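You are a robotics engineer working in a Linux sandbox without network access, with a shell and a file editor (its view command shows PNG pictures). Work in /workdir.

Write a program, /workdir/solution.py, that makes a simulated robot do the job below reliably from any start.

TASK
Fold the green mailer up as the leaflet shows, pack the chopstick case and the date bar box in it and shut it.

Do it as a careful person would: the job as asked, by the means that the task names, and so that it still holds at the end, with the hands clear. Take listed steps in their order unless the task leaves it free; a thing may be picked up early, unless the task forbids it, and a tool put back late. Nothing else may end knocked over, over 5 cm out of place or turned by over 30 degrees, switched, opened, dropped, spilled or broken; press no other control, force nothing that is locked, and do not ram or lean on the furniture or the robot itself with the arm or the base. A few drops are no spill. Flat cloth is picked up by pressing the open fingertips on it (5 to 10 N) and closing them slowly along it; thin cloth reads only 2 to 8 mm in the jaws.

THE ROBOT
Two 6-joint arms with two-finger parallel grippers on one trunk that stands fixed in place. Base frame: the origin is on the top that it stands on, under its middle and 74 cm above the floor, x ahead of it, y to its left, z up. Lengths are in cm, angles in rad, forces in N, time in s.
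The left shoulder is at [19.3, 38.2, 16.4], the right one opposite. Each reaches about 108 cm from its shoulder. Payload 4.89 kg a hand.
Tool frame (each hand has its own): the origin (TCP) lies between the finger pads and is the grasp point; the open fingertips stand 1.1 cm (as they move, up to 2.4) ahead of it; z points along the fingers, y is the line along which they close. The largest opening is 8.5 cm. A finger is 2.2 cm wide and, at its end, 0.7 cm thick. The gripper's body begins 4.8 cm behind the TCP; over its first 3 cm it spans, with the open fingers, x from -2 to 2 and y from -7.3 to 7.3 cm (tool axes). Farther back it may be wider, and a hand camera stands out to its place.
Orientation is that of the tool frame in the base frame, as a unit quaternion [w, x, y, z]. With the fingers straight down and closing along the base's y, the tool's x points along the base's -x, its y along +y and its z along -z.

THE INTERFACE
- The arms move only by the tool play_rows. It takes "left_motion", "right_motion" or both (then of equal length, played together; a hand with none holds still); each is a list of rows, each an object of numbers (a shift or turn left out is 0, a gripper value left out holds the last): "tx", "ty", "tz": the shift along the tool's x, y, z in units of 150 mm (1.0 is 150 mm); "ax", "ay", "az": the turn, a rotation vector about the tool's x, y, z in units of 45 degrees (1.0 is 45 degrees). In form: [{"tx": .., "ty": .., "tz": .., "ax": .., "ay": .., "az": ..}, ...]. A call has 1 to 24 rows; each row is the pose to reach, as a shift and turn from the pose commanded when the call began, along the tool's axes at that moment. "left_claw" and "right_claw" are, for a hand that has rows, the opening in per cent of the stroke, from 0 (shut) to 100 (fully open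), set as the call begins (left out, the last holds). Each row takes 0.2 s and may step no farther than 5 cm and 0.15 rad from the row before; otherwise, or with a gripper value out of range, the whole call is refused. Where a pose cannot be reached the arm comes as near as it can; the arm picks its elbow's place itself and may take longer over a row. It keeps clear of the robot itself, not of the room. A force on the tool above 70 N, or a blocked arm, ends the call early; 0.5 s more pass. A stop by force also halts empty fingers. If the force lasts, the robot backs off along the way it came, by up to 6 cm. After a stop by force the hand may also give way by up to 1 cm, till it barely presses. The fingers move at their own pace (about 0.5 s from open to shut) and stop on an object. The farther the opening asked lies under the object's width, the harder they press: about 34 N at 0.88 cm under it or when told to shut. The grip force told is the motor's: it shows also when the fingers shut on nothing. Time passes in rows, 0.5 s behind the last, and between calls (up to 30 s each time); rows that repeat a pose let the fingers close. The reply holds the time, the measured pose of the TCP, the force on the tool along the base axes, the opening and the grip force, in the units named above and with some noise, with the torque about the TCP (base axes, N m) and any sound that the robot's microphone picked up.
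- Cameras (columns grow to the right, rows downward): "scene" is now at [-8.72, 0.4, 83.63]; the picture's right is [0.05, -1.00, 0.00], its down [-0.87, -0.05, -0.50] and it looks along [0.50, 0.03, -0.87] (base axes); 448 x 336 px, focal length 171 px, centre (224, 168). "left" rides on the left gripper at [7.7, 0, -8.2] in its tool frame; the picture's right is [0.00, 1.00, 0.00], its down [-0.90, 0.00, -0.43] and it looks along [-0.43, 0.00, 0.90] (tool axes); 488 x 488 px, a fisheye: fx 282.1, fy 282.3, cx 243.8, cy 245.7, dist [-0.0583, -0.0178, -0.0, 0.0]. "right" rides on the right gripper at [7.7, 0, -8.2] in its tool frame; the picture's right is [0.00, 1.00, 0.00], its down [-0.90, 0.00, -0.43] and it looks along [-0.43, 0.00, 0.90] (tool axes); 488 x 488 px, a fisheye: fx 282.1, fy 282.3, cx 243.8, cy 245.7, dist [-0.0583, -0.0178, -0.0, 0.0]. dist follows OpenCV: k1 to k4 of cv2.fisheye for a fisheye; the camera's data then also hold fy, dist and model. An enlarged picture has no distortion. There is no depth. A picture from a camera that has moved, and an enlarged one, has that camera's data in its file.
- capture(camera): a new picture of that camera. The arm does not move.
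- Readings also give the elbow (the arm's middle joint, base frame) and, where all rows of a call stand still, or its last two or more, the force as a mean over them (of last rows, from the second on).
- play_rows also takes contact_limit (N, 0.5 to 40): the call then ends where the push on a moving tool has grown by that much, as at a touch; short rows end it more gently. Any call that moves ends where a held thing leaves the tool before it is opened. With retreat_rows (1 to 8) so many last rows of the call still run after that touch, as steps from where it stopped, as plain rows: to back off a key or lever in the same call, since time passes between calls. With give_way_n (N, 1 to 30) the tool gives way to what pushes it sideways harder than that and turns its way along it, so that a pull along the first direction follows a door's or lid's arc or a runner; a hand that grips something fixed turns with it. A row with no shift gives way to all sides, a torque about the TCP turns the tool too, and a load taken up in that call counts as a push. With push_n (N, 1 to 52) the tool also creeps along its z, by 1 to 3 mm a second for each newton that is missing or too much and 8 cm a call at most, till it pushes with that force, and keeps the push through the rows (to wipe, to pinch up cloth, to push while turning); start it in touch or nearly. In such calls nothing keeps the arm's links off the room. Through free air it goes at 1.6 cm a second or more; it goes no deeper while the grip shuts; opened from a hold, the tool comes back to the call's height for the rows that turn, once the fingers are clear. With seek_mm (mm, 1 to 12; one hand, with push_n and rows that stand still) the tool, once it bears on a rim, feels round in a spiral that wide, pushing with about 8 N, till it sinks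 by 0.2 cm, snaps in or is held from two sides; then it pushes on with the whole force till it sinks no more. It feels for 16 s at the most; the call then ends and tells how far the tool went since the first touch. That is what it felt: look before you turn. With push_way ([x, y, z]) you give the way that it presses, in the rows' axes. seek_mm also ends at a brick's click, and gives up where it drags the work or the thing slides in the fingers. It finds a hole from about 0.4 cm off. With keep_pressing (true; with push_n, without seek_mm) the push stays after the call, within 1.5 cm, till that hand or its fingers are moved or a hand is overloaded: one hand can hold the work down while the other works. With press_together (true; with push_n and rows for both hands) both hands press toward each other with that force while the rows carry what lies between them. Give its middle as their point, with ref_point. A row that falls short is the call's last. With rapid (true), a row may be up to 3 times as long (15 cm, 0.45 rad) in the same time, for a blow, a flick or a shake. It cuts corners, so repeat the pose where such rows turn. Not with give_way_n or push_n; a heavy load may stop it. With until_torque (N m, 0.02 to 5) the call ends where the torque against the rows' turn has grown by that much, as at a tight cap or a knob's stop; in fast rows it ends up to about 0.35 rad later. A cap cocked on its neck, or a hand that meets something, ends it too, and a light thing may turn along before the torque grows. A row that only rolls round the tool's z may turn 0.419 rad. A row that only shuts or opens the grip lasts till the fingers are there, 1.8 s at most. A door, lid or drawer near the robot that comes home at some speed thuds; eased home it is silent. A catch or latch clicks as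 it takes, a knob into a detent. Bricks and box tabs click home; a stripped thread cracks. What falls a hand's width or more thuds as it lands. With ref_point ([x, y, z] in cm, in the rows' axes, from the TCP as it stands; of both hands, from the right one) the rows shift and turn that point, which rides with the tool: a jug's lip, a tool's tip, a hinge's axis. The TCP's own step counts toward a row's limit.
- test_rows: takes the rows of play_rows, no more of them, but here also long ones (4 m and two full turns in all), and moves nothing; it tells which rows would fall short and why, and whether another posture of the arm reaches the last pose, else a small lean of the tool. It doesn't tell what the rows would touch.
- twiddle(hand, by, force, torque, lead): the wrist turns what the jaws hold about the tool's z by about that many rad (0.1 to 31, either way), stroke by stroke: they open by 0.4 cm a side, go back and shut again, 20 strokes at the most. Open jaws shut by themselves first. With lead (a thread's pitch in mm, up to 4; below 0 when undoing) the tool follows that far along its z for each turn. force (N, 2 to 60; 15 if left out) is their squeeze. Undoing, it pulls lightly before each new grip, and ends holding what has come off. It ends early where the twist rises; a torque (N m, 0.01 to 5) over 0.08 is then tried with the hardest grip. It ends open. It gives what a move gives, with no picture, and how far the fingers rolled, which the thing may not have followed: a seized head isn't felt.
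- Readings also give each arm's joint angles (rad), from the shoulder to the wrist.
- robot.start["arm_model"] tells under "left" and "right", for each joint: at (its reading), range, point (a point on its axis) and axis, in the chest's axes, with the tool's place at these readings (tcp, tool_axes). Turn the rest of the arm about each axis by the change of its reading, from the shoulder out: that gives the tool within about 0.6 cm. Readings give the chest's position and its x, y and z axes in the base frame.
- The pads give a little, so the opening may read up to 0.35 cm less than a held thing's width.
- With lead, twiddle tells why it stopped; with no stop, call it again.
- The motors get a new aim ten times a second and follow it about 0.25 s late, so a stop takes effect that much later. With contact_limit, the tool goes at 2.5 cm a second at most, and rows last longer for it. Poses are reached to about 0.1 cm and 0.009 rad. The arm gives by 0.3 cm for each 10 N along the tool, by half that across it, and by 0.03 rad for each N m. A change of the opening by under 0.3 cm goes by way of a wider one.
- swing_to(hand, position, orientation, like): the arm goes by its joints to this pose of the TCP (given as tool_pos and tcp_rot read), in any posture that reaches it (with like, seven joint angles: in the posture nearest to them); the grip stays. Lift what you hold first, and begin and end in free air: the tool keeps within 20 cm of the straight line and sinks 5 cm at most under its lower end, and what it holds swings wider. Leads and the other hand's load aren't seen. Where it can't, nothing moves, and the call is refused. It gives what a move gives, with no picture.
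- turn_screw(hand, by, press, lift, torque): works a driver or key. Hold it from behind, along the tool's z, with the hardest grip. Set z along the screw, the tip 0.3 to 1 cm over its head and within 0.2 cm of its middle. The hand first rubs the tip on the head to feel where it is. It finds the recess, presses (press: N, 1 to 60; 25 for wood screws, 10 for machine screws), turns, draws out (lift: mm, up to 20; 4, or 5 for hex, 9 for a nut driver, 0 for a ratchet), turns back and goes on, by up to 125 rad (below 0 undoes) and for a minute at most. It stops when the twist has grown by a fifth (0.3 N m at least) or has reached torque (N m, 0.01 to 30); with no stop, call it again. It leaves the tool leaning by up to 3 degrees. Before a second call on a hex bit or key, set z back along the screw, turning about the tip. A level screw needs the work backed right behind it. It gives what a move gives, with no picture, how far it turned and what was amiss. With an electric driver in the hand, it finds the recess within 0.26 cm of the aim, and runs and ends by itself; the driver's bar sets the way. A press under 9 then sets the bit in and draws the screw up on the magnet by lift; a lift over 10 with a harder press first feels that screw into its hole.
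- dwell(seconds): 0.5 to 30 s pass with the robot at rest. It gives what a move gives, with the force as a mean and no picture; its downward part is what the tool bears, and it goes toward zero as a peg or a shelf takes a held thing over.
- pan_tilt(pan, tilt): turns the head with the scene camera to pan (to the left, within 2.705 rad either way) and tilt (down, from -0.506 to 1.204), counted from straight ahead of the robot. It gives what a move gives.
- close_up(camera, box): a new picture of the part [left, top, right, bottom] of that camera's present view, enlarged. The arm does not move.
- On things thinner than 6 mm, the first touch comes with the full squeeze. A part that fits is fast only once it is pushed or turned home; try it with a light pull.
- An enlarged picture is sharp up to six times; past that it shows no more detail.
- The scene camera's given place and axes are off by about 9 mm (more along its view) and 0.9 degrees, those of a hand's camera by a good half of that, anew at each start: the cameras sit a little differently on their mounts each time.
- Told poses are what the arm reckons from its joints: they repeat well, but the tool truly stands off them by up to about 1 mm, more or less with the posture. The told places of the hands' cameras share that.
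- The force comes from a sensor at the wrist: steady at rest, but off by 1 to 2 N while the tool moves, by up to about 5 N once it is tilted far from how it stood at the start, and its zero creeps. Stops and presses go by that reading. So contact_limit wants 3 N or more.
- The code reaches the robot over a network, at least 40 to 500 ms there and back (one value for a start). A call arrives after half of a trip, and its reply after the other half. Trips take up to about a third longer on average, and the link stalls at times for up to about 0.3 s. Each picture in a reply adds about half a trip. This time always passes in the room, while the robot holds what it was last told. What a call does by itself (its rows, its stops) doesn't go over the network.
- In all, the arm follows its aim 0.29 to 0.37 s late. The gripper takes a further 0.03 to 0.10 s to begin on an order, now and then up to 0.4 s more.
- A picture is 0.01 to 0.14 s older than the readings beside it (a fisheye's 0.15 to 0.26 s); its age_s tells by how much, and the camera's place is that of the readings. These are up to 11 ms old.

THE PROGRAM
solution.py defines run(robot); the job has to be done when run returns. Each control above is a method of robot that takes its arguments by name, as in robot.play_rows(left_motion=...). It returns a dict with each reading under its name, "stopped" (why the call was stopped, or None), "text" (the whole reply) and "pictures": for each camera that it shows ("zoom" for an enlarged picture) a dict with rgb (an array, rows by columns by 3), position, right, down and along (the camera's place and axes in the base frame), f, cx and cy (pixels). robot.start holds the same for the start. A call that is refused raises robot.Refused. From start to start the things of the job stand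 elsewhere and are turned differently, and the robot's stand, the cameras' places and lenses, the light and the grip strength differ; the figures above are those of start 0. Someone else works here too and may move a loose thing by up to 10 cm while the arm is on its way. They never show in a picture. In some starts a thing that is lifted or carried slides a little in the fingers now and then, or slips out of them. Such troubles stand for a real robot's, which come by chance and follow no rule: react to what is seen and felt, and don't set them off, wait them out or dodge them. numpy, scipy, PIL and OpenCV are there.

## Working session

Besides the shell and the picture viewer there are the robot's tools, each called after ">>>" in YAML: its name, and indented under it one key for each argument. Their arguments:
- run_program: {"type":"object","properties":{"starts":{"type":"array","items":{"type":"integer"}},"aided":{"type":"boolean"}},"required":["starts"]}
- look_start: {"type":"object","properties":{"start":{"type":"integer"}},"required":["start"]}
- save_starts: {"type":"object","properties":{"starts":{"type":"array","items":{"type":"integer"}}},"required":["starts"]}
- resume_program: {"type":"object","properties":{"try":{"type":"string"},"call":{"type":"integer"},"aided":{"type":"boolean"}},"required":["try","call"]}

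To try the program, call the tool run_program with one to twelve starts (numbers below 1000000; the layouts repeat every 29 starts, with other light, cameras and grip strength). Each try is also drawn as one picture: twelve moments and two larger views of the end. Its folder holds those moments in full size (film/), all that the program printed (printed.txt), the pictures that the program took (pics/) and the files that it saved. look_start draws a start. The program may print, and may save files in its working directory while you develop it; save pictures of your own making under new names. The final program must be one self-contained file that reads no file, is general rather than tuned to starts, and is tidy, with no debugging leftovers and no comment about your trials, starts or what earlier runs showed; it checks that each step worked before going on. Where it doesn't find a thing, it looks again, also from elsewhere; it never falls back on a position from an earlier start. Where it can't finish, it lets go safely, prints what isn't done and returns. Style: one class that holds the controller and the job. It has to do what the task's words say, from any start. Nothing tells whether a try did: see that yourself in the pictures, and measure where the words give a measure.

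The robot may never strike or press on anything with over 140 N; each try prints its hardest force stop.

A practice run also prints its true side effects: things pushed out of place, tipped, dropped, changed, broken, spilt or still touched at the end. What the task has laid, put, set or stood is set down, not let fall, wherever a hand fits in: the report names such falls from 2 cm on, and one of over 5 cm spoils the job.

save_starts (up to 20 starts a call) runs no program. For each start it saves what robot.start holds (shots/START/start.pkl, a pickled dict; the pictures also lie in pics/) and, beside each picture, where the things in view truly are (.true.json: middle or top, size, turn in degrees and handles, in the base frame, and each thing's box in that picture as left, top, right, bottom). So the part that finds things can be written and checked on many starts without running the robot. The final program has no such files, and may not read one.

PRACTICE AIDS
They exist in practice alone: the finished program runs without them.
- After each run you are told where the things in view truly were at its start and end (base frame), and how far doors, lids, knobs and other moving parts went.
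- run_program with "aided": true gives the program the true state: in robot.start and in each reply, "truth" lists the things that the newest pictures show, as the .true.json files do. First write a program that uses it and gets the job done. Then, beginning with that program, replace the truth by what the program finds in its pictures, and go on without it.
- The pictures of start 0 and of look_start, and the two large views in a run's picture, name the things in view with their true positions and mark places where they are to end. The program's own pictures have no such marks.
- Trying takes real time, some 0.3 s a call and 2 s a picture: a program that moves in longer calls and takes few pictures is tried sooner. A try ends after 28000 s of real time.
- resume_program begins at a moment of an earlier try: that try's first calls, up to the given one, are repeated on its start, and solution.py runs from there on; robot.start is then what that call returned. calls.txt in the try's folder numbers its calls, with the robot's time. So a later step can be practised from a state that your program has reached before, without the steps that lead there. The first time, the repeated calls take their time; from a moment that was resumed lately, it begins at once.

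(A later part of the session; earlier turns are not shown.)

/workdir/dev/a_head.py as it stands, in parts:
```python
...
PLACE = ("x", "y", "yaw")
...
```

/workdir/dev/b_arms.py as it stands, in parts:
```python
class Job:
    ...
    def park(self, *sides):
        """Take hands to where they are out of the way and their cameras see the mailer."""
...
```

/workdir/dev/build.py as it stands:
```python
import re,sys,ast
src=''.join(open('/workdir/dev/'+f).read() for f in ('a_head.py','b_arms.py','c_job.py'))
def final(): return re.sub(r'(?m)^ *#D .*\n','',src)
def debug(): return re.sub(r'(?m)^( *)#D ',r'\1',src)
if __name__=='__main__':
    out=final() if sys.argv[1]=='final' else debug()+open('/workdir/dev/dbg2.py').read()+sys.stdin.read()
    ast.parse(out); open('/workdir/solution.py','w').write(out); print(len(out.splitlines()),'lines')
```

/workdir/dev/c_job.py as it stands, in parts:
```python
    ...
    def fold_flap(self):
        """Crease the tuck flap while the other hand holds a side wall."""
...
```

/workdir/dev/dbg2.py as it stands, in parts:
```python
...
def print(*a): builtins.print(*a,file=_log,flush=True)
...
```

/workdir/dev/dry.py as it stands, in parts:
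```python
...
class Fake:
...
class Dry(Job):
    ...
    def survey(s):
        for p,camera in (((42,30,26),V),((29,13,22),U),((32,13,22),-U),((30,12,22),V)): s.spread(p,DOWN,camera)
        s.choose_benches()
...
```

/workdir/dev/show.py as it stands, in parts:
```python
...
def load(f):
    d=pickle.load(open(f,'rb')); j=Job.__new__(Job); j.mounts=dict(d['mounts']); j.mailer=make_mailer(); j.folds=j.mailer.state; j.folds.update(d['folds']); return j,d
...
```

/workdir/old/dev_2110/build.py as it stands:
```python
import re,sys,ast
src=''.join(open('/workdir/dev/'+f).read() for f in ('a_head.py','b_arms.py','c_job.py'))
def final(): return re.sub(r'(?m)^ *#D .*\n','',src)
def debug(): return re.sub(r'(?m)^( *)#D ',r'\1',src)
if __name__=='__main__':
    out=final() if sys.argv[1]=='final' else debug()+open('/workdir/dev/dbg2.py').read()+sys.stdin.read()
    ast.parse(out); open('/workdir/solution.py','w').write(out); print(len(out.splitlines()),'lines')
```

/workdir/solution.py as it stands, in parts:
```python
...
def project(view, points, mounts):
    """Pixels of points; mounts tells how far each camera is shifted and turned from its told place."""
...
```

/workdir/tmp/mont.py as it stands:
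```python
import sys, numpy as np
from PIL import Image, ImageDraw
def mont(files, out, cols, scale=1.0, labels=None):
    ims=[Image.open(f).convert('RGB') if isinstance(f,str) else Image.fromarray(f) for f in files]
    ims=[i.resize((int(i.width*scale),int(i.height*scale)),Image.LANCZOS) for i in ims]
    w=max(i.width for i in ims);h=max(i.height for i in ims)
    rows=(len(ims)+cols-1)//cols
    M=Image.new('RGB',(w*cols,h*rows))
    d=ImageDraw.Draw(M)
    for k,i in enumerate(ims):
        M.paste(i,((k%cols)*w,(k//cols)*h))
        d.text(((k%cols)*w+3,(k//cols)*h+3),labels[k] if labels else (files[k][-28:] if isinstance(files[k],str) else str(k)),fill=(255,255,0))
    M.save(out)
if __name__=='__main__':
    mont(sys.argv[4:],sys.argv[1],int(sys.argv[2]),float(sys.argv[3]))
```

View /workdir/tmp/m.png

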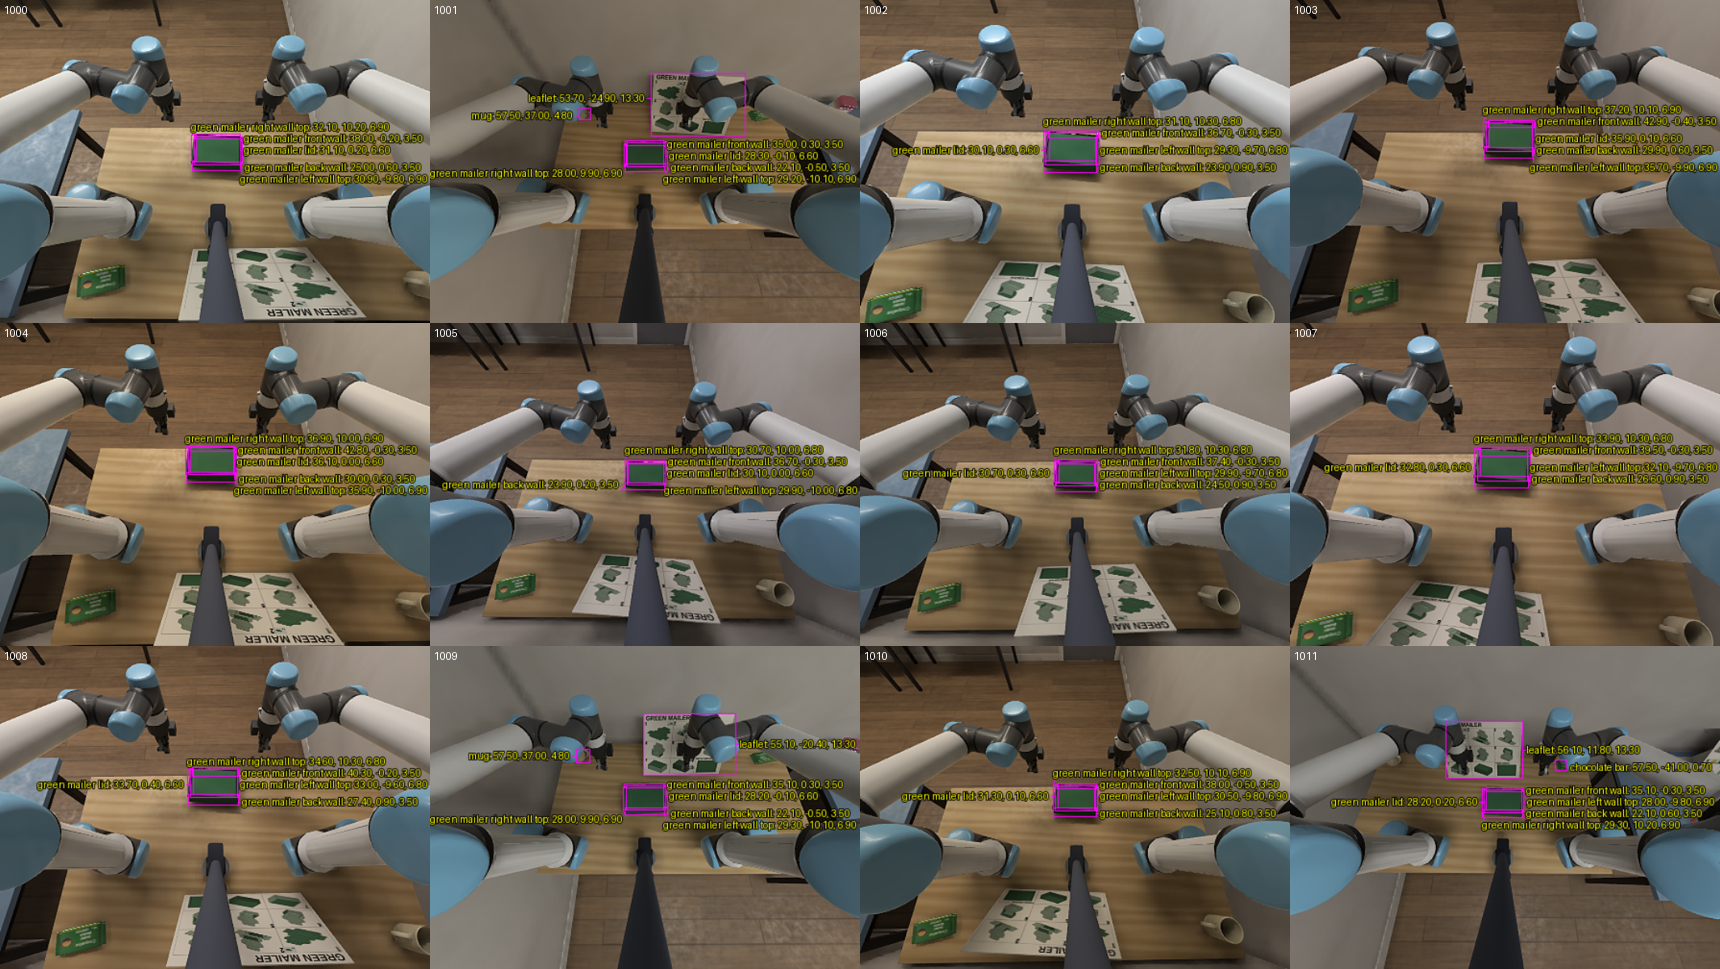

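```bash
cd /workdir && cat > tmp/inside.py <<'E'
import sys,glob,json,numpy as np
sys.path.insert(0,'/workdir/tmp')
from mont import mont
from PIL import Image
files,labels=[],[]
for D in sorted(glob.glob(f'/workdir/runs/{sys.argv[1]}_*')):
    best=None
    for f in sorted(glob.glob(D+'/pics/*_left.json')+glob.glob(D+'/pics/*_right.json')):
        c=json.load(open(f)); p=np.array(c['position'],float); p=p*(100 if abs(p).max()<3 else 1)
        if abs(p[1])<9 and p[2]<26 and 20<p[0]<40 and int(f.split('/')[-1][:3])>200: best=f
    if best: files.append(np.array(Image.open(best[:-4]+'png').convert('RGB'))); labels.append(D[-4:]+' '+best.split('/')[-1][:-5])
mont(files,'/workdir/tmp/m.png',4,0.7,labels)
E
python3 tmp/inside.py 051; cat runs/051_start1009/pics/000_left.json
```

```text
{"position": [47.51, -9.55, 31.39], "right": [-0.0001, 1.0, -0.0015], "down": [0.9033, 0.0008, 0.4289], "along": [0.4289, -0.0013, -0.9033], "f": 282.1, "cx": 243.8, "cy": 245.7, "fy": 282.3, "dist": [-0.0583, -0.0178, -0.0, 0.0], "model": "fisheye", "age_s": 0.22}
```

View /workdir/tmp/m.png

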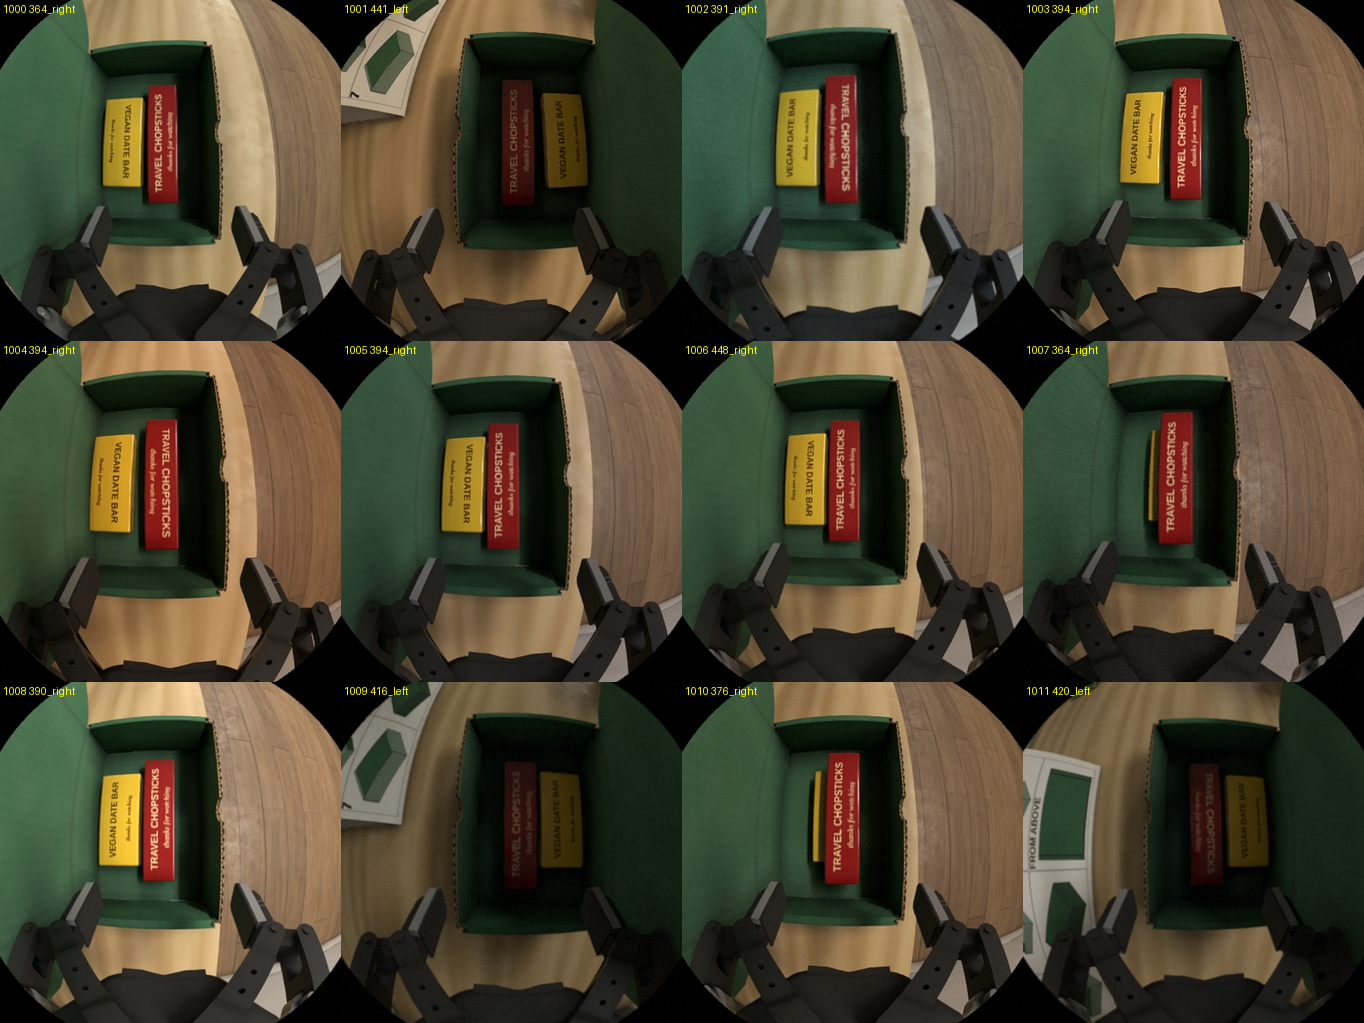

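```bash
cd /workdir && cat > tmp/inside2.py <<'E'
import sys,glob,json,numpy as np
sys.path.insert(0,'/workdir/tmp')
from mont import mont
from PIL import Image
files,labels=[],[]
for s in sys.argv[2:]:
    D=f'/workdir/runs/{sys.argv[1]}_start{s}'
    for f in sorted(glob.glob(D+'/pics/*_left.json')+glob.glob(D+'/pics/*_right.json')):
        c=json.load(open(f)); p=np.array(c['position'],float)
        if abs(p[1])<9 and p[2]<26 and 20<p[0]<40 and int(f.split('/')[-1][:3])>200:
            files.append(np.array(Image.open(f[:-4]+'png').convert('RGB'))); labels.append(D[-4:]+' '+f.split('/')[-1][:-5])
mont(files,'/workdir/tmp/m.png',4,0.7,labels); print(labels)
E
python3 tmp/inside2.py 051 1007 1009 1010 1006; sed -n 325,365p runs/051_start1007/calls.txt | tr '\n' ';'
```

```text
['1007 333_left', '1007 364_right', '1009 384_right', '1009 416_left', '1010 336_left', '1010 376_right', '1006 386_left', '1006 428_right', '1006 448_right']
325 560.9 s close_up;326 561.0 s capture;327 561.0 s capture;328 564.8 s play_rows;329 564.8 s close_up;330 566.1 s play_rows;331 567.2 s play_rows;332 568.7 s play_rows;333 570.2 s play_rows;334 572.4 s play_rows;335 573.5 s play_rows;336 575.2 s play_rows;337 579.5 s play_rows;338 582.0 s dwell;339 584.3 s play_rows;340 585.2 s play_rows;341 587.4 s play_rows;342 589.5 s play_rows;343 590.6 s play_rows;344 591.5 s play_rows;345 593.9 s play_rows;346 597.0 s play_rows;347 597.1 s close_up;348 597.1 s capture;349 597.2 s capture;350 603.1 s play_rows;351 604.2 s play_rows;352 604.2 s close_up;353 605.4 s play_rows;354 610.1 s play_rows;355 611.7 s play_rows;356 612.8 s play_rows;357 614.3 s play_rows;358 616.6 s play_rows;359 618.0 s play_rows;360 620.1 s play_rows;361 623.7 s dwell;362 629.2 s play_rows;363 631.3 s play_rows;364 633.8 s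 dwell;365 635.3 s play_rows;
```

View /workdir/tmp/m.png

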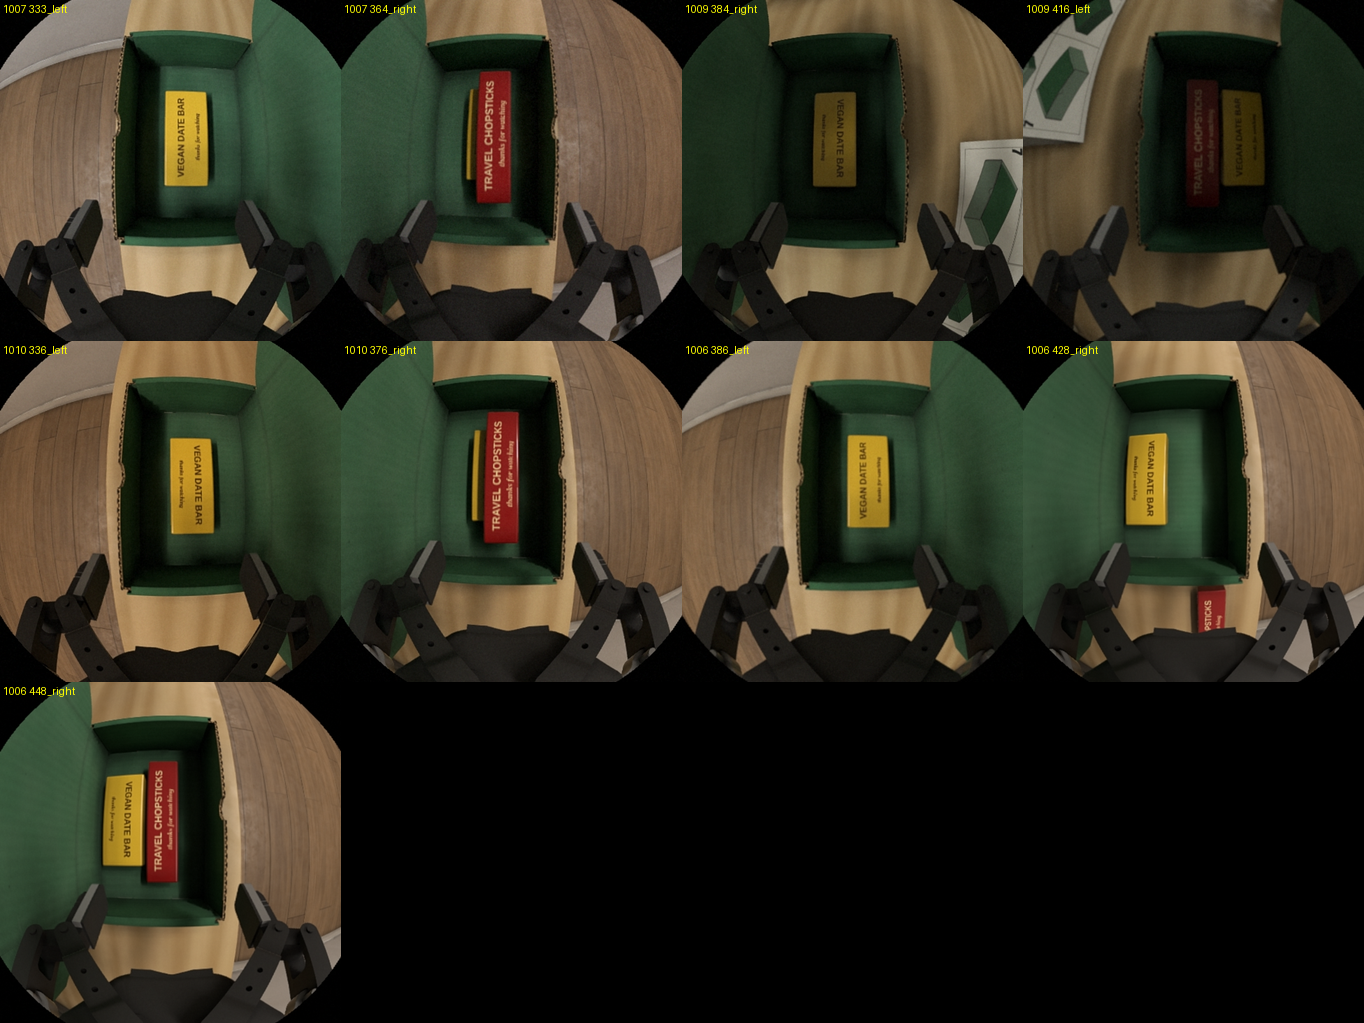

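```bash
cd /workdir && wc -l runs/051_start10{07,09,10}/calls.txt; cut -d' ' -f4 runs/051_start1007/calls.txt | sort | uniq -c; for s in 1007 1010 1009 1000; do echo == $s; python3 - $s <<'E'
import sys,glob
s=sys.argv[1]; D=f'/workdir/runs/051_start{s}'
calls=[l.split() for l in open(D+'/calls.txt')]
pc=[c for c in calls if c[3] in('capture','close_up')]
pics=sorted(f.split('/')[-1][:-4] for f in glob.glob(D+'/pics/*.png') if not f.split('/')[-1].startswith('000'))
print(len(pc),len(pics))
m={c[0]:p for c,p in zip(pc,pics)}
tgt={'1007':'333','1010':'336','1009':'384','1000':'364'}[s]
k=[int(c) for c,p in m.items() if p.startswith(tgt)][0]
if s=='1000': k-=32
print('; '.join('%s %.1f %s'%(c[0],float(c[1])-float(calls[int(c[0])-2][1]),m.get(c[0],c[3][:4])) for c in calls[k-8:k+40]))
E
done
```

```text
  394 runs/051_start1007/calls.txt
  460 runs/051_start1009/calls.txt
  408 runs/051_start1010/calls.txt
 1262 total
     54 capture
     27 close_up
     15 dwell
      1 pan_tilt
    292 play_rows
      5 test_rows
== 1007
81 81
284 0.9 play; 285 0.1 327_zoom; 286 2.5 play; 287 1.8 play; 288 2.7 play; 289 1.7 play; 290 0.9 play; 291 0.0 333_left; 292 4.8 play; 293 3.7 play; 294 1.0 play; 295 1.7 play; 296 1.3 play; 297 3.3 play; 298 3.3 play; 299 0.0 342_zoom; 300 0.1 343_left; 301 0.1 344_right; 302 4.2 play; 303 0.1 346_scene; 304 0.0 347_left; 305 0.1 348_right; 306 2.5 play; 307 0.1 test; 308 1.9 play; 309 0.0 352_right; 310 0.9 play; 311 2.0 play; 312 1.4 play; 313 1.3 play; 314 3.3 play; 315 0.1 358_zoom; 316 2.5 play; 317 1.3 play; 318 0.9 play; 319 2.1 play; 320 1.3 play; 321 0.0 364_right; 322 3.4 play; 323 5.1 play; 324 1.1 play; 325 0.0 369_zoom; 326 0.1 370_left; 327 0.0 371_right; 328 3.8 play; 329 0.0 373_zoom; 330 1.3 play; 331 1.1 play
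== 1010
85 85
289 0.9 play; 290 0.1 330_zoom; 291 2.6 play; 292 1.9 play; 293 2.2 play; 294 1.7 play; 295 1.0 play; 296 0.0 336_left; 297 4.9 play; 298 3.8 play; 299 1.1 play; 300 1.8 play; 301 1.3 play; 302 3.4 play; 303 3.6 play; 304 0.0 345_zoom; 305 0.1 346_left; 306 0.1 347_right; 307 4.3 play; 308 0.1 349_scene; 309 0.0 350_left; 310 0.1 351_right; 311 2.6 play; 312 0.1 test; 313 2.0 play; 314 0.0 355_right; 315 1.4 play; 316 2.2 play; 317 0.1 358_scene; 318 0.1 359_left; 319 0.1 360_right; 320 2.6 play; 321 0.1 test; 322 1.9 play; 323 0.1 364_right; 324 1.0 play; 325 2.0 play; 326 2.3 play; 327 1.3 play; 328 3.4 play; 329 0.0 370_zoom; 330 2.7 play; 331 1.3 play; 332 1.0 play; 333 2.1 play; 334 1.4 play; 335 0.1 376_right; 336 3.4 play
== 1009
100 100
331 4.3 play; 332 1.0 play; 333 0.2 379_zoom; 334 2.8 play; 335 1.9 play; 336 2.3 play; 337 1.8 play; 338 0.1 384_right; 339 5.0 play; 340 3.8 play; 341 1.2 play; 342 1.7 play; 343 2.2 play; 344 1.5 play; 345 3.8 play; 346 3.4 play; 347 0.2 394_zoom; 348 0.3 395_left; 349 0.3 396_right; 350 4.4 play; 351 0.1 398_scene; 352 0.3 399_left; 353 0.2 400_right; 354 2.7 play; 355 0.2 test; 356 2.0 play; 357 0.2 404_left; 358 1.1 play; 359 2.1 play; 360 1.7 play; 361 1.4 play; 362 3.7 play; 363 0.3 410_zoom; 364 2.7 play; 365 1.6 play; 366 1.0 play; 367 2.3 play; 368 1.4 play; 369 0.2 416_left; 370 3.6 play; 371 4.8 play; 372 1.9 play; 373 0.1 421_zoom; 374 0.3 422_left; 375 0.3 423_right; 376 4.0 play; 377 0.2 425_zoom; 378 1.5 play
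== 1000
81 81
280 1.6 play; 281 3.3 play; 282 1.1 play; 283 0.3 327_zoom; 284 2.9 play; 285 2.0 play; 286 2.4 play; 287 2.3 play; 288 0.3 332_left; 289 5.2 play; 290 3.9 play; 291 1.4 play; 292 1.7 play; 293 2.4 play; 294 1.5 play; 295 3.8 play; 296 3.5 play; 297 0.2 342_zoom; 298 0.5 343_left; 299 0.4 344_right; 300 4.7 play; 301 0.3 346_scene; 302 0.4 347_left; 303 0.4 348_right; 304 2.9 play; 305 0.3 test; 306 2.9 play; 307 0.3 352_right; 308 1.3 play; 309 2.2 play; 310 2.4 play; 311 1.5 play; 312 3.4 play; 313 0.3 358_zoom; 314 2.8 play; 315 1.7 play; 316 1.1 play; 317 2.4 play; 318 1.5 play; 319 0.3 364_right; 320 3.7 play; 321 5.0 play; 322 1.9 play; 323 0.3 369_zoom; 324 0.4 370_left; 325 0.4 371_right; 326 4.3 play; 327 0.3 373_zoom
```

```bash
cd /workdir && for D in runs/047_* runs/045_*; do echo "$D $(grep -E '^touched|inside' $D/log.txt | sed -e 's/  */ /g' -e 's/ITEM[0-9]* t=[0-9]* //' -e 's/err.*//' | tr '\n' '|' | cut -c1-220) $(grep -E '^LOOK' $D/log.txt | grep -o ' c \[.*' | tail -1 | sed 's/  */ /g')"; done
```

```text
runs/047_start60 yellow inside 1.00 32.6 0.3 89 |touched r [ 0.1 -1.5 2.3] F [-2. -1. 0.] w 3.4|red inside 0.97 33.7 0.3 89 |  c [ 0.2 -2.2 1.3] 0
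runs/047_start67 yellow inside 1.00 29.8 0.2 87 |touched r [-0. -1.5 2.3] F [ 2. -0. -0.] w 3.39|red inside 0.91 30.9 0.0 88 |  c [ 0.1 -2.1 1.3] 0
runs/047_start68 yellow inside 1.00 29.3 -0.1 92 |touched r [-0. -1.5 2.9] F [-0. 0. -3.] w 3.39|red inside 0.99 30.4 -0.3 89 |  c [-0. -1.7 1.3] 0
runs/047_start69 yellow inside 1.00 33.6 -0.6 89 |touched r [ 0.1 -1.5 2.3] F [-0. -0. 3.] w 3.4|red inside 0.99 34.5 -0.8 89 |  c [-0.2 -2. 1.3] 0
runs/047_start71 yellow inside 1.00 33.4 -0.1 88 |touched r [ 0. -1.5 3. ] F [-1. 0. 3.] w 3.4|red inside 0.94 34.2 -0.5 86 |  c [-0.4 -2.3 1.3] -1 d [-0.1 2.4 1.3] -1
runs/047_start72 yellow inside 0.98 30.5 -0.3 90 |touched r [-0. -1.5 2.3] F [-0. -1. 2.] w 3.41|red inside 0.99 31.7 -0.6 88 |  c [-0. -2.3 1.3] 0
runs/047_start73 yellow inside 1.00 29.5 -0.0 92 |touched l [ 0. -1.5 2.3] F [-0. 2. 2.] w 3.38|red inside 0.96 30.4 0.8 92 |  c [-0.4 -2. 1.3] 0 d [0.1 3.6 1.3] 1
runs/047_start78 yellow inside 1.00 31.1 0.3 86 |touched r [-0. -1.5 2.3] F [ 1. -2. 1.] w 3.39|red inside 0.97 31.8 -1.6 86 |  c [ 0.1 -2.1 1.3] 0
runs/047_start80 yellow inside 1.00 33.6 0.0 87 |touched r [-0. -1.5 2.9] F [1. 1. 1.] w 3.4|red inside 0.93 34.3 -1.5 86 |  c [ 0. -1.9 1.3] 0
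runs/047_start81 yellow inside 1.00 29.0 0.1 93 |touched l [-0. -1.6 2.3] F [-0. -0. 2.] w 3.38|red inside 0.88 30.2 1.6 93 |  c [-0.4 -2.2 1.3] 0 d [-0.1 3.5 1.3] 2
runs/047_start83   c [-12.1 55.9 1. ] 26
runs/047_start84 yellow inside 1.00 29.8 -0.1 90 |touched r [-0. -1.4 3. ] F [-1. -0. 2.] w 3.39|red inside 0.96 31.0 -0.1 88 |  c [ 0. -2. 1.3] 0 d [-0.2 2.7 1.3] 0
runs/045_start36 yellow inside 1.00 30.5 0.0 91 |touched r [ 0. -1.5 2.9] F [-1. -0. 1.] w 3.39|red inside 0.95 31.6 -1.5 88 |  c [ 0.1 -2.1 1.3] 0
runs/045_start44  
runs/045_start48 yellow inside 1.00 30.0 -0.3 89 |touched r [-0.1 -1.5 2.9] F [0. 2. 1.] w 3.4|red inside 1.00 30.9 -0.5 89 |  c [ 0. -1.7 1.3] 0
runs/045_start50 touched l [-0. -0.5 1.2] F [0. 1. 1.] w 4.61|yellow inside 1.00 32.3 0.1 87 |touched r [-0. -1.5 2.3] F [ 2. -0. 2.] w 3.41|red inside 0.92 33.3 -1.9 87 |  c [ 0.1 -1.9 1.3] 0
runs/045_start52  
runs/045_start54  
```

```bash
cd /workdir; cmp solution.py tmp/final_051.py && echo same; for s in 71 72 73 84; do echo == $s; grep -A9 -E "^-- 8 done" runs/047_start$s/log.txt | grep -v plan | sed 's/  */ /g; s/\[(.*)\]//' | cut -c1-150; grep -A7 -E "^-- 9 done" runs/047_start$s/log.txt | grep LOOK | sed 's/  */ /g; s/\[(.*)\]//' | cut -c1-150; done
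cat > tmp/leafmove.py <<'E'
import sys,glob,json,numpy as np,cv2
sys.path.insert(0,'/workdir/tmp'); sys.path.insert(0,'/workdir/dev')
import build; exec(build.final())
from mont import mont
from PIL import Image
D='/workdir/runs/'+sys.argv[1]
m={(c,k):0.0 for c in('scene','left','right') for k in range(6)}
X,Y=np.meshgrid(np.linspace(36,-14,300),np.linspace(56,38,108)); P=np.stack([Y,X,0*X],-1)
ims,lab=[],[]
calls=[l.split() for l in open(D+'/calls.txt')]; pc=[c for c in calls if c[3] in('capture','close_up')]
pics=sorted(f for f in glob.glob(D+'/pics/*.png') if not f.split('/')[-1].startswith('000'))
for c,f in zip(pc,pics):
    if 'zoom' in f or 'scene' in f:
        v=json.load(open(f[:-3]+'json')); v['camera']='scene'; v['position']=np.array(v['position'])
        px=project(v,P,m).astype(np.float32); im=cv2.remap(np.array(Image.open(f).convert('RGB')),px[...,0],px[...,1],cv2.INTER_LINEAR)
        im=np.clip(im*1.6,0,255).astype(np.uint8); im[int((56-45)*6),::4]=(255,0,0)
        if (im.sum(2)>0).mean()>0.45: ims.append(im); lab.append('%s t=%s'%(c[0],c[1]))
mont(ims,'/workdir/tmp/m.png',5,1.0,lab)
E
python3 tmp/leafmove.py 051_start1011
```

```text
same
== 71
-- 8 done t=570.7
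ITEM18 t=576 yellow find 1.00 28.8 34.9 0 err 0.04 -0.11 0.2 
ITEM19 t=582 yellow hover 0.69 28.8 35.0 -0 err 0.05 -0.05 -0.1 
ITEM20 t=600 yellow inside 1.00 33.4 -0.1 88 err 0.17 -0.01 1.3 
LOOK21 t=623 32.5 0.0 87.5 err [-0.09 0.07]-0.5 ag 0.99  front:88/84 back:88/ t+:85/80 t-:85/76 i-:95/103 d [-0. 2.8 1.3] 0
-- 9 done t=622.9
ITEM22 t=628 red find 1.00 20.7 -36.8 29 err -0.10 -0.06 -0.6 
ITEM23 t=634 red hover 1.00 20.7 -36.7 29 err -0.07 -0.02 -0.6 
LOOK25 t=665 32.5 -0.0 87.6 err [-0.11 0.06]-0.4 ag 0.99  front:89/84 back:88/87 t+:85/80 t-:85/76 i-:95/103 c [-0.3 -1.6 1.3] 0 d [-0. 2.8 1.3] 0
== 72
-- 8 done t=546.3
ITEM15 t=553 yellow find 1.00 29.0 34.7 0 err -0.10 -0.26 0.2 
ITEM16 t=560 yellow hover 0.79 29.0 34.9 -1 err -0.12 -0.06 -0.6 
ITEM17 t=581 yellow inside 0.98 30.5 -0.3 90 err -0.02 -0.11 2.0 
LOOK18 t=606 30.0 -0.4 87.8 err [-0.2 0.17]-0.2 ag 0.98  front:88/85 back:89/88 t+:85/80 t-:85/79 i-:95/100 d [0.3 3. 1.3] 0
-- 9 done t=605.5
ITEM19 t=612 red find 1.00 29.6 -53.5 125 err -0.17 -0.23 -0.1 
ITEM20 t=619 red hover 1.00 29.8 -53.3 125 err 0.04 0.02 -0.0 
LOOK22 t=652 30.1 -0.4 87.7 err [-0.17 0.14]-0.3 ag 0.98  front:90/85 back:89/88 t+:85/80 t-:85/79 i-:95/100 c [-0.1 -1.7 1.3] 0 d [0.3 3.8 1.3] 0
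== 73
-- 8 done t=718.4
ITEM19 t=725 yellow find 1.00 29.0 -46.1 -0 err 0.21 -0.11 -0.3 
ITEM20 t=733 yellow hover 1.00 28.8 -46.1 -0 err -0.00 -0.09 -0.2 
ITEM21 t=759 yellow inside 1.00 29.5 -0.0 92 err 0.05 -0.14 0.4 
LOOK22 t=784 28.9 0.3 92.6 err [-0.14 -0.08]0.6 ag 1.00  front:88/85 back:86/ d [0.2 3.1 1.3] 0
-- 9 done t=784.5
ITEM23 t=792 red find 1.00 29.1 35.0 -0 err -0.02 0.02 -0.1 
ITEM24 t=799 red hover 1.00 28.9 35.1 0 err -0.20 0.05 0.2 
LOOK26 t=835 28.9 0.3 92.6 err [-0.12 -0.06]0.6 ag 0.98  front:89/85 back:86/ c [-0.3 -1.7 1.3] 0 d [0.2 3.8 1.3] 1
== 84
-- 8 done t=539.9
ITEM18 t=545 yellow find 1.00 29.0 35.0 0 err 0.08 -0.03 0.2 
ITEM19 t=551 yellow hover 0.78 29.0 35.1 -0 err 0.09 0.14 -0.0 
ITEM20 t=570 yellow inside 1.00 29.8 -0.1 90 err 0.03 0.10 2.7 
LOOK21 t=592 29.3 -0.1 87.2 err [-0.09 0.09]0.2 ag 0.97  front:88/85 back:88/88 t+:85/79 t-:85/75 i-:95/104 d [-0.2 2.9 1.3] 0
-- 9 done t=592.0
ITEM22 t=597 red find 1.00 29.0 -34.9 -0 err 0.13 0.07 -0.2 
ITEM23 t=603 red hover 1.00 29.0 -34.9 -0 err 0.06 0.08 -0.2 
LOOK25 t=633 29.3 -0.1 87.3 err [-0.1 0.09]0.3 ag 0.92  front:89/85 back:88/88 t+:85/79 t-:85/75 i-:95/104 c [ 0.1 -1.5 1.3] 0 d [-0.1 3. 1.3] 0
```

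View /workdir/tmp/m.png

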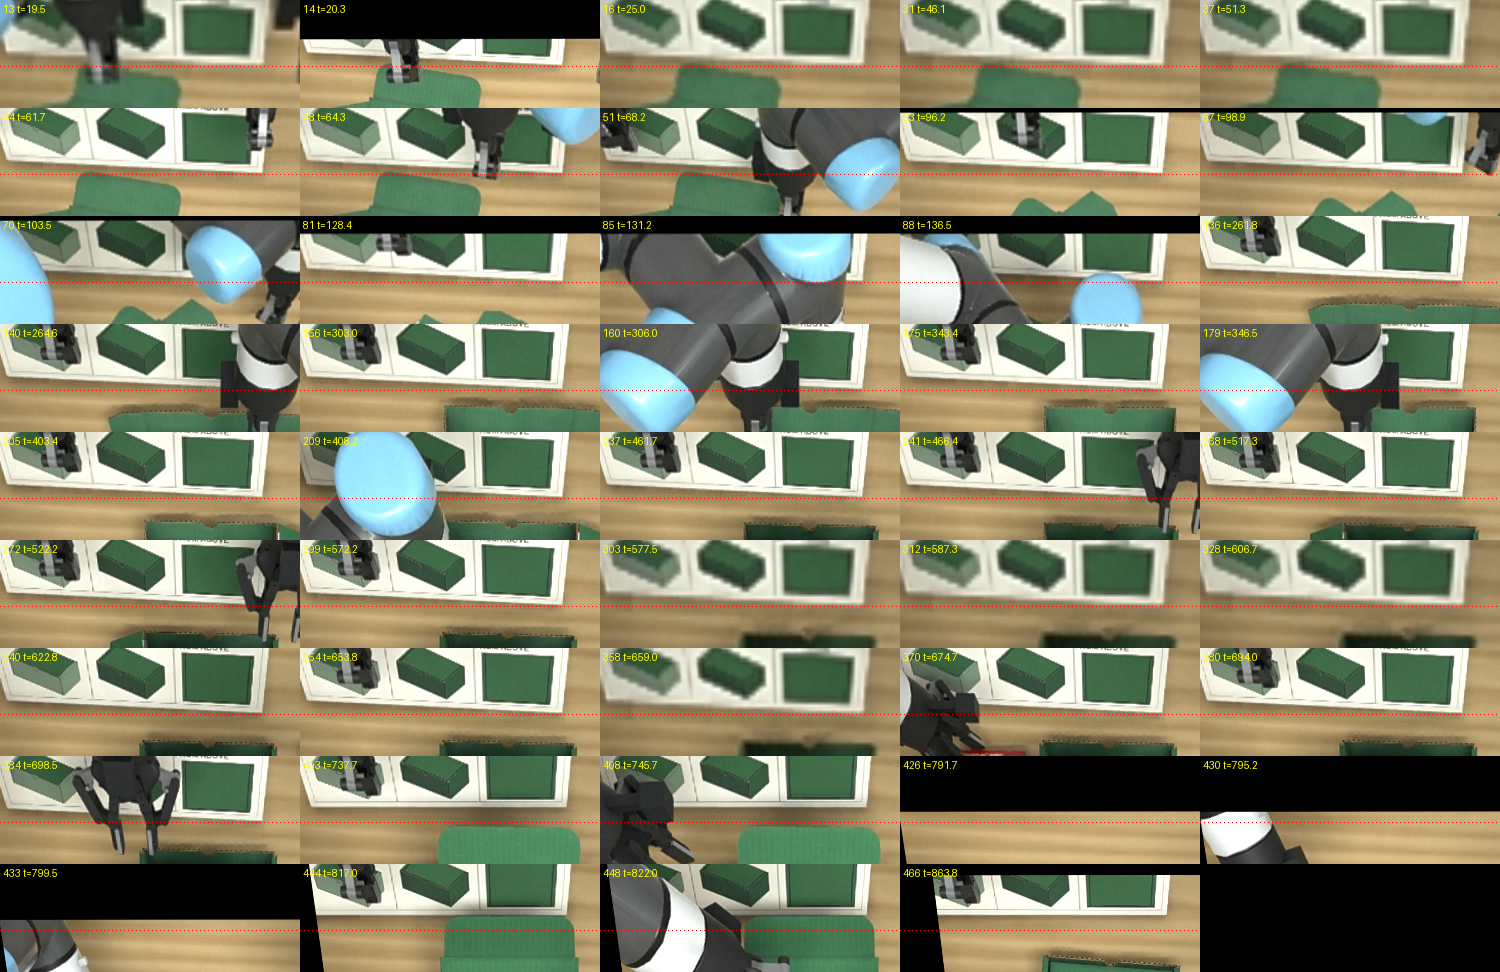

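```bash
cd /workdir && cat > tmp/dF.py <<'E'
exec(open('dev/dry.py').read())
import itertools, multiprocessing as mp
LEAF=True
def trial(a):
    k,flip,x,y,dyaw=a
    r=Fake(k); b=Dry(r,k); b.survey(); b.folds.update(zip(PLACE,b.bench['walls'])); b.folds.update(front=88,back=88)
    for s in(1,-1): b.folds.update({('outer',s):90,('top',s):85,('inner',s):95})
    b.park(1,-1); r.log={}
    b.bench['flap']=(x,y*flip,90+dyaw*flip)
    def main(): b.fold_flap()
    main()
    D={}
    for d in r.log.values():
        for kk,v in d.items(): D[kk]=min(D.get(kk,1e9),v)
    g=lambda n:min(D['l.'+n],D['r.'+n])
    return 'flip %d x %.1f y %d yaw %d: '%(flip,x,y,dyaw)+' '.join('%s %.1f'%(n,g(n)) for n in('leaf','m','mast','miss','other','wrist','arm','q6','elx'))+' ly %.1f'%D['l.y']
cases=[(k,f,x,y,dy) for k,f in((25,1),(23,-1)) for x in(23.5,21.5,19.5) for y,dy in((7,0),(4,0),(7,-15),(10,-15))]
with mp.Pool(4) as p: print('\n'.join(p.map(trial,cases)))
E
time python3 tmp/dF.py
```

```text
flip 1 x 23.5 y 7 yaw 0: leaf 0.5 m 13.7 mast 12.0 miss -0.0 other 14.0 wrist 14.0 arm 29.9 q6 13.3 elx -11.6 ly -43.9
flip 1 x 23.5 y 4 yaw 0: leaf 0.7 m 14.9 mast 13.2 miss -0.0 other 14.0 wrist 14.0 arm 31.7 q6 16.3 elx -12.5 ly -43.9
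flip 1 x 23.5 y 7 yaw -15: leaf 2.2 m 16.4 mast 10.7 miss -0.0 other 14.0 wrist 14.0 arm 25.1 q6 2.8 elx -11.3 ly -43.9
flip 1 x 23.5 y 10 yaw -15: leaf 1.7 m 15.1 mast 9.8 miss -0.0 other 14.0 wrist 14.0 arm 23.4 q6 -0.9 elx -10.8 ly -43.9
flip 1 x 21.5 y 7 yaw 0: leaf 1.9 m 12.6 mast 10.6 miss -0.0 other 14.0 wrist 14.0 arm 29.2 q6 14.3 elx -12.1 ly -43.9
flip 1 x 21.5 y 4 yaw 0: leaf 2.3 m 14.0 mast 11.8 miss -0.0 other 14.0 wrist 14.0 arm 32.2 q6 16.3 elx -12.9 ly -43.9
flip 1 x 21.5 y 7 yaw -15: leaf 3.6 m 15.4 mast 9.3 miss -0.0 other 14.0 wrist 14.0 arm 25.6 q6 3.9 elx -11.7 ly -43.9
flip 1 x 21.5 y 10 yaw -15: leaf 3.1 m 14.1 mast 8.4 miss -0.0 other 14.0 wrist 14.0 arm 23.8 q6 0.1 elx -11.2 ly -43.9
flip 1 x 19.5 y 7 yaw 0: leaf 3.3 m 11.6 mast 9.1 miss -0.0 other 14.0 wrist 14.0 arm 28.5 q6 15.5 elx -12.5 ly -43.9
flip 1 x 19.5 y 4 yaw 0: leaf 3.7 m 13.0 mast 10.2 miss -0.0 other 14.0 wrist 14.0 arm 32.1 q6 16.3 elx -13.4 ly -43.9
flip 1 x 19.5 y 7 yaw -15: leaf 4.1 m 14.5 mast 7.8 miss -0.0 other 14.0 wrist 14.0 arm 26.1 q6 5.1 elx -12.1 ly -43.9
flip 1 x 19.5 y 10 yaw -15: leaf 4.1 m 13.1 mast 7.0 miss -0.0 other 14.0 wrist 14.0 arm 23.8 q6 1.1 elx -11.5 ly -43.9
flip -1 x 23.5 y 7 yaw 0: leaf 0.5 m 13.7 mast 12.0 miss -0.0 other 14.0 wrist 14.0 arm 29.9 q6 13.3 elx -11.7 ly -48.8
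flip -1 x 23.5 y 4 yaw 0: leaf 0.7 m 15.0 mast 13.2 miss -0.0 other 14.0 wrist 14.0 arm 31.7 q6 16.2 elx -12.5 ly -49.8
flip -1 x 23.5 y 7 yaw -15: leaf 2.2 m 16.4 mast 10.7 miss -0.0 other 14.0 wrist 14.0 arm 25.1 q6 2.8 elx -11.3 ly -48.3
flip -1 x 23.5 y 10 yaw -15: leaf 1.7 m 15.2 mast 9.8 miss -0.0 other 14.0 wrist 14.0 arm 23.4 q6 -0.9 elx -10.8 ly -47.7
flip -1 x 21.5 y 7 yaw 0: leaf 1.9 m 12.6 mast 10.6 miss -0.0 other 14.0 wrist 14.0 arm 29.2 q6 14.3 elx -12.1 ly -49.3
flip -1 x 21.5 y 4 yaw 0: leaf 2.3 m 14.0 mast 11.8 miss -0.0 other 14.0 wrist 14.0 arm 32.2 q6 16.2 elx -13.0 ly -50.5
flip -1 x 21.5 y 7 yaw -15: leaf 3.6 m 15.4 mast 9.3 miss -0.0 other 14.0 wrist 14.0 arm 25.6 q6 3.8 elx -11.7 ly -48.8
flip -1 x 21.5 y 10 yaw -15: leaf 3.1 m 14.1 mast 8.4 miss -0.0 other 14.0 wrist 14.0 arm 23.8 q6 0.0 elx -11.2 ly -48.1
flip -1 x 19.5 y 7 yaw 0: leaf 3.3 m 11.6 mast 9.1 miss -0.0 other 14.0 wrist 14.0 arm 28.5 q6 15.4 elx -12.6 ly -49.9
flip -1 x 19.5 y 4 yaw 0: leaf 3.7 m 13.0 mast 10.2 miss -0.0 other 14.0 wrist 14.0 arm 32.1 q6 16.2 elx -13.4 ly -51.2
flip -1 x 19.5 y 7 yaw -15: leaf 4.1 m 14.5 mast 7.8 miss -0.0 other 14.0 wrist 14.0 arm 26.1 q6 5.0 elx -12.2 ly -49.4
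flip -1 x 19.5 y 10 yaw -15: leaf 4.1 m 13.1 mast 7.0 miss -0.0 other 14.0 wrist 14.0 arm 23.8 q6 1.1 elx -11.5 ly -48.6
real	0m5.241s
user	0m10.127s
sys	0m0.140s
```

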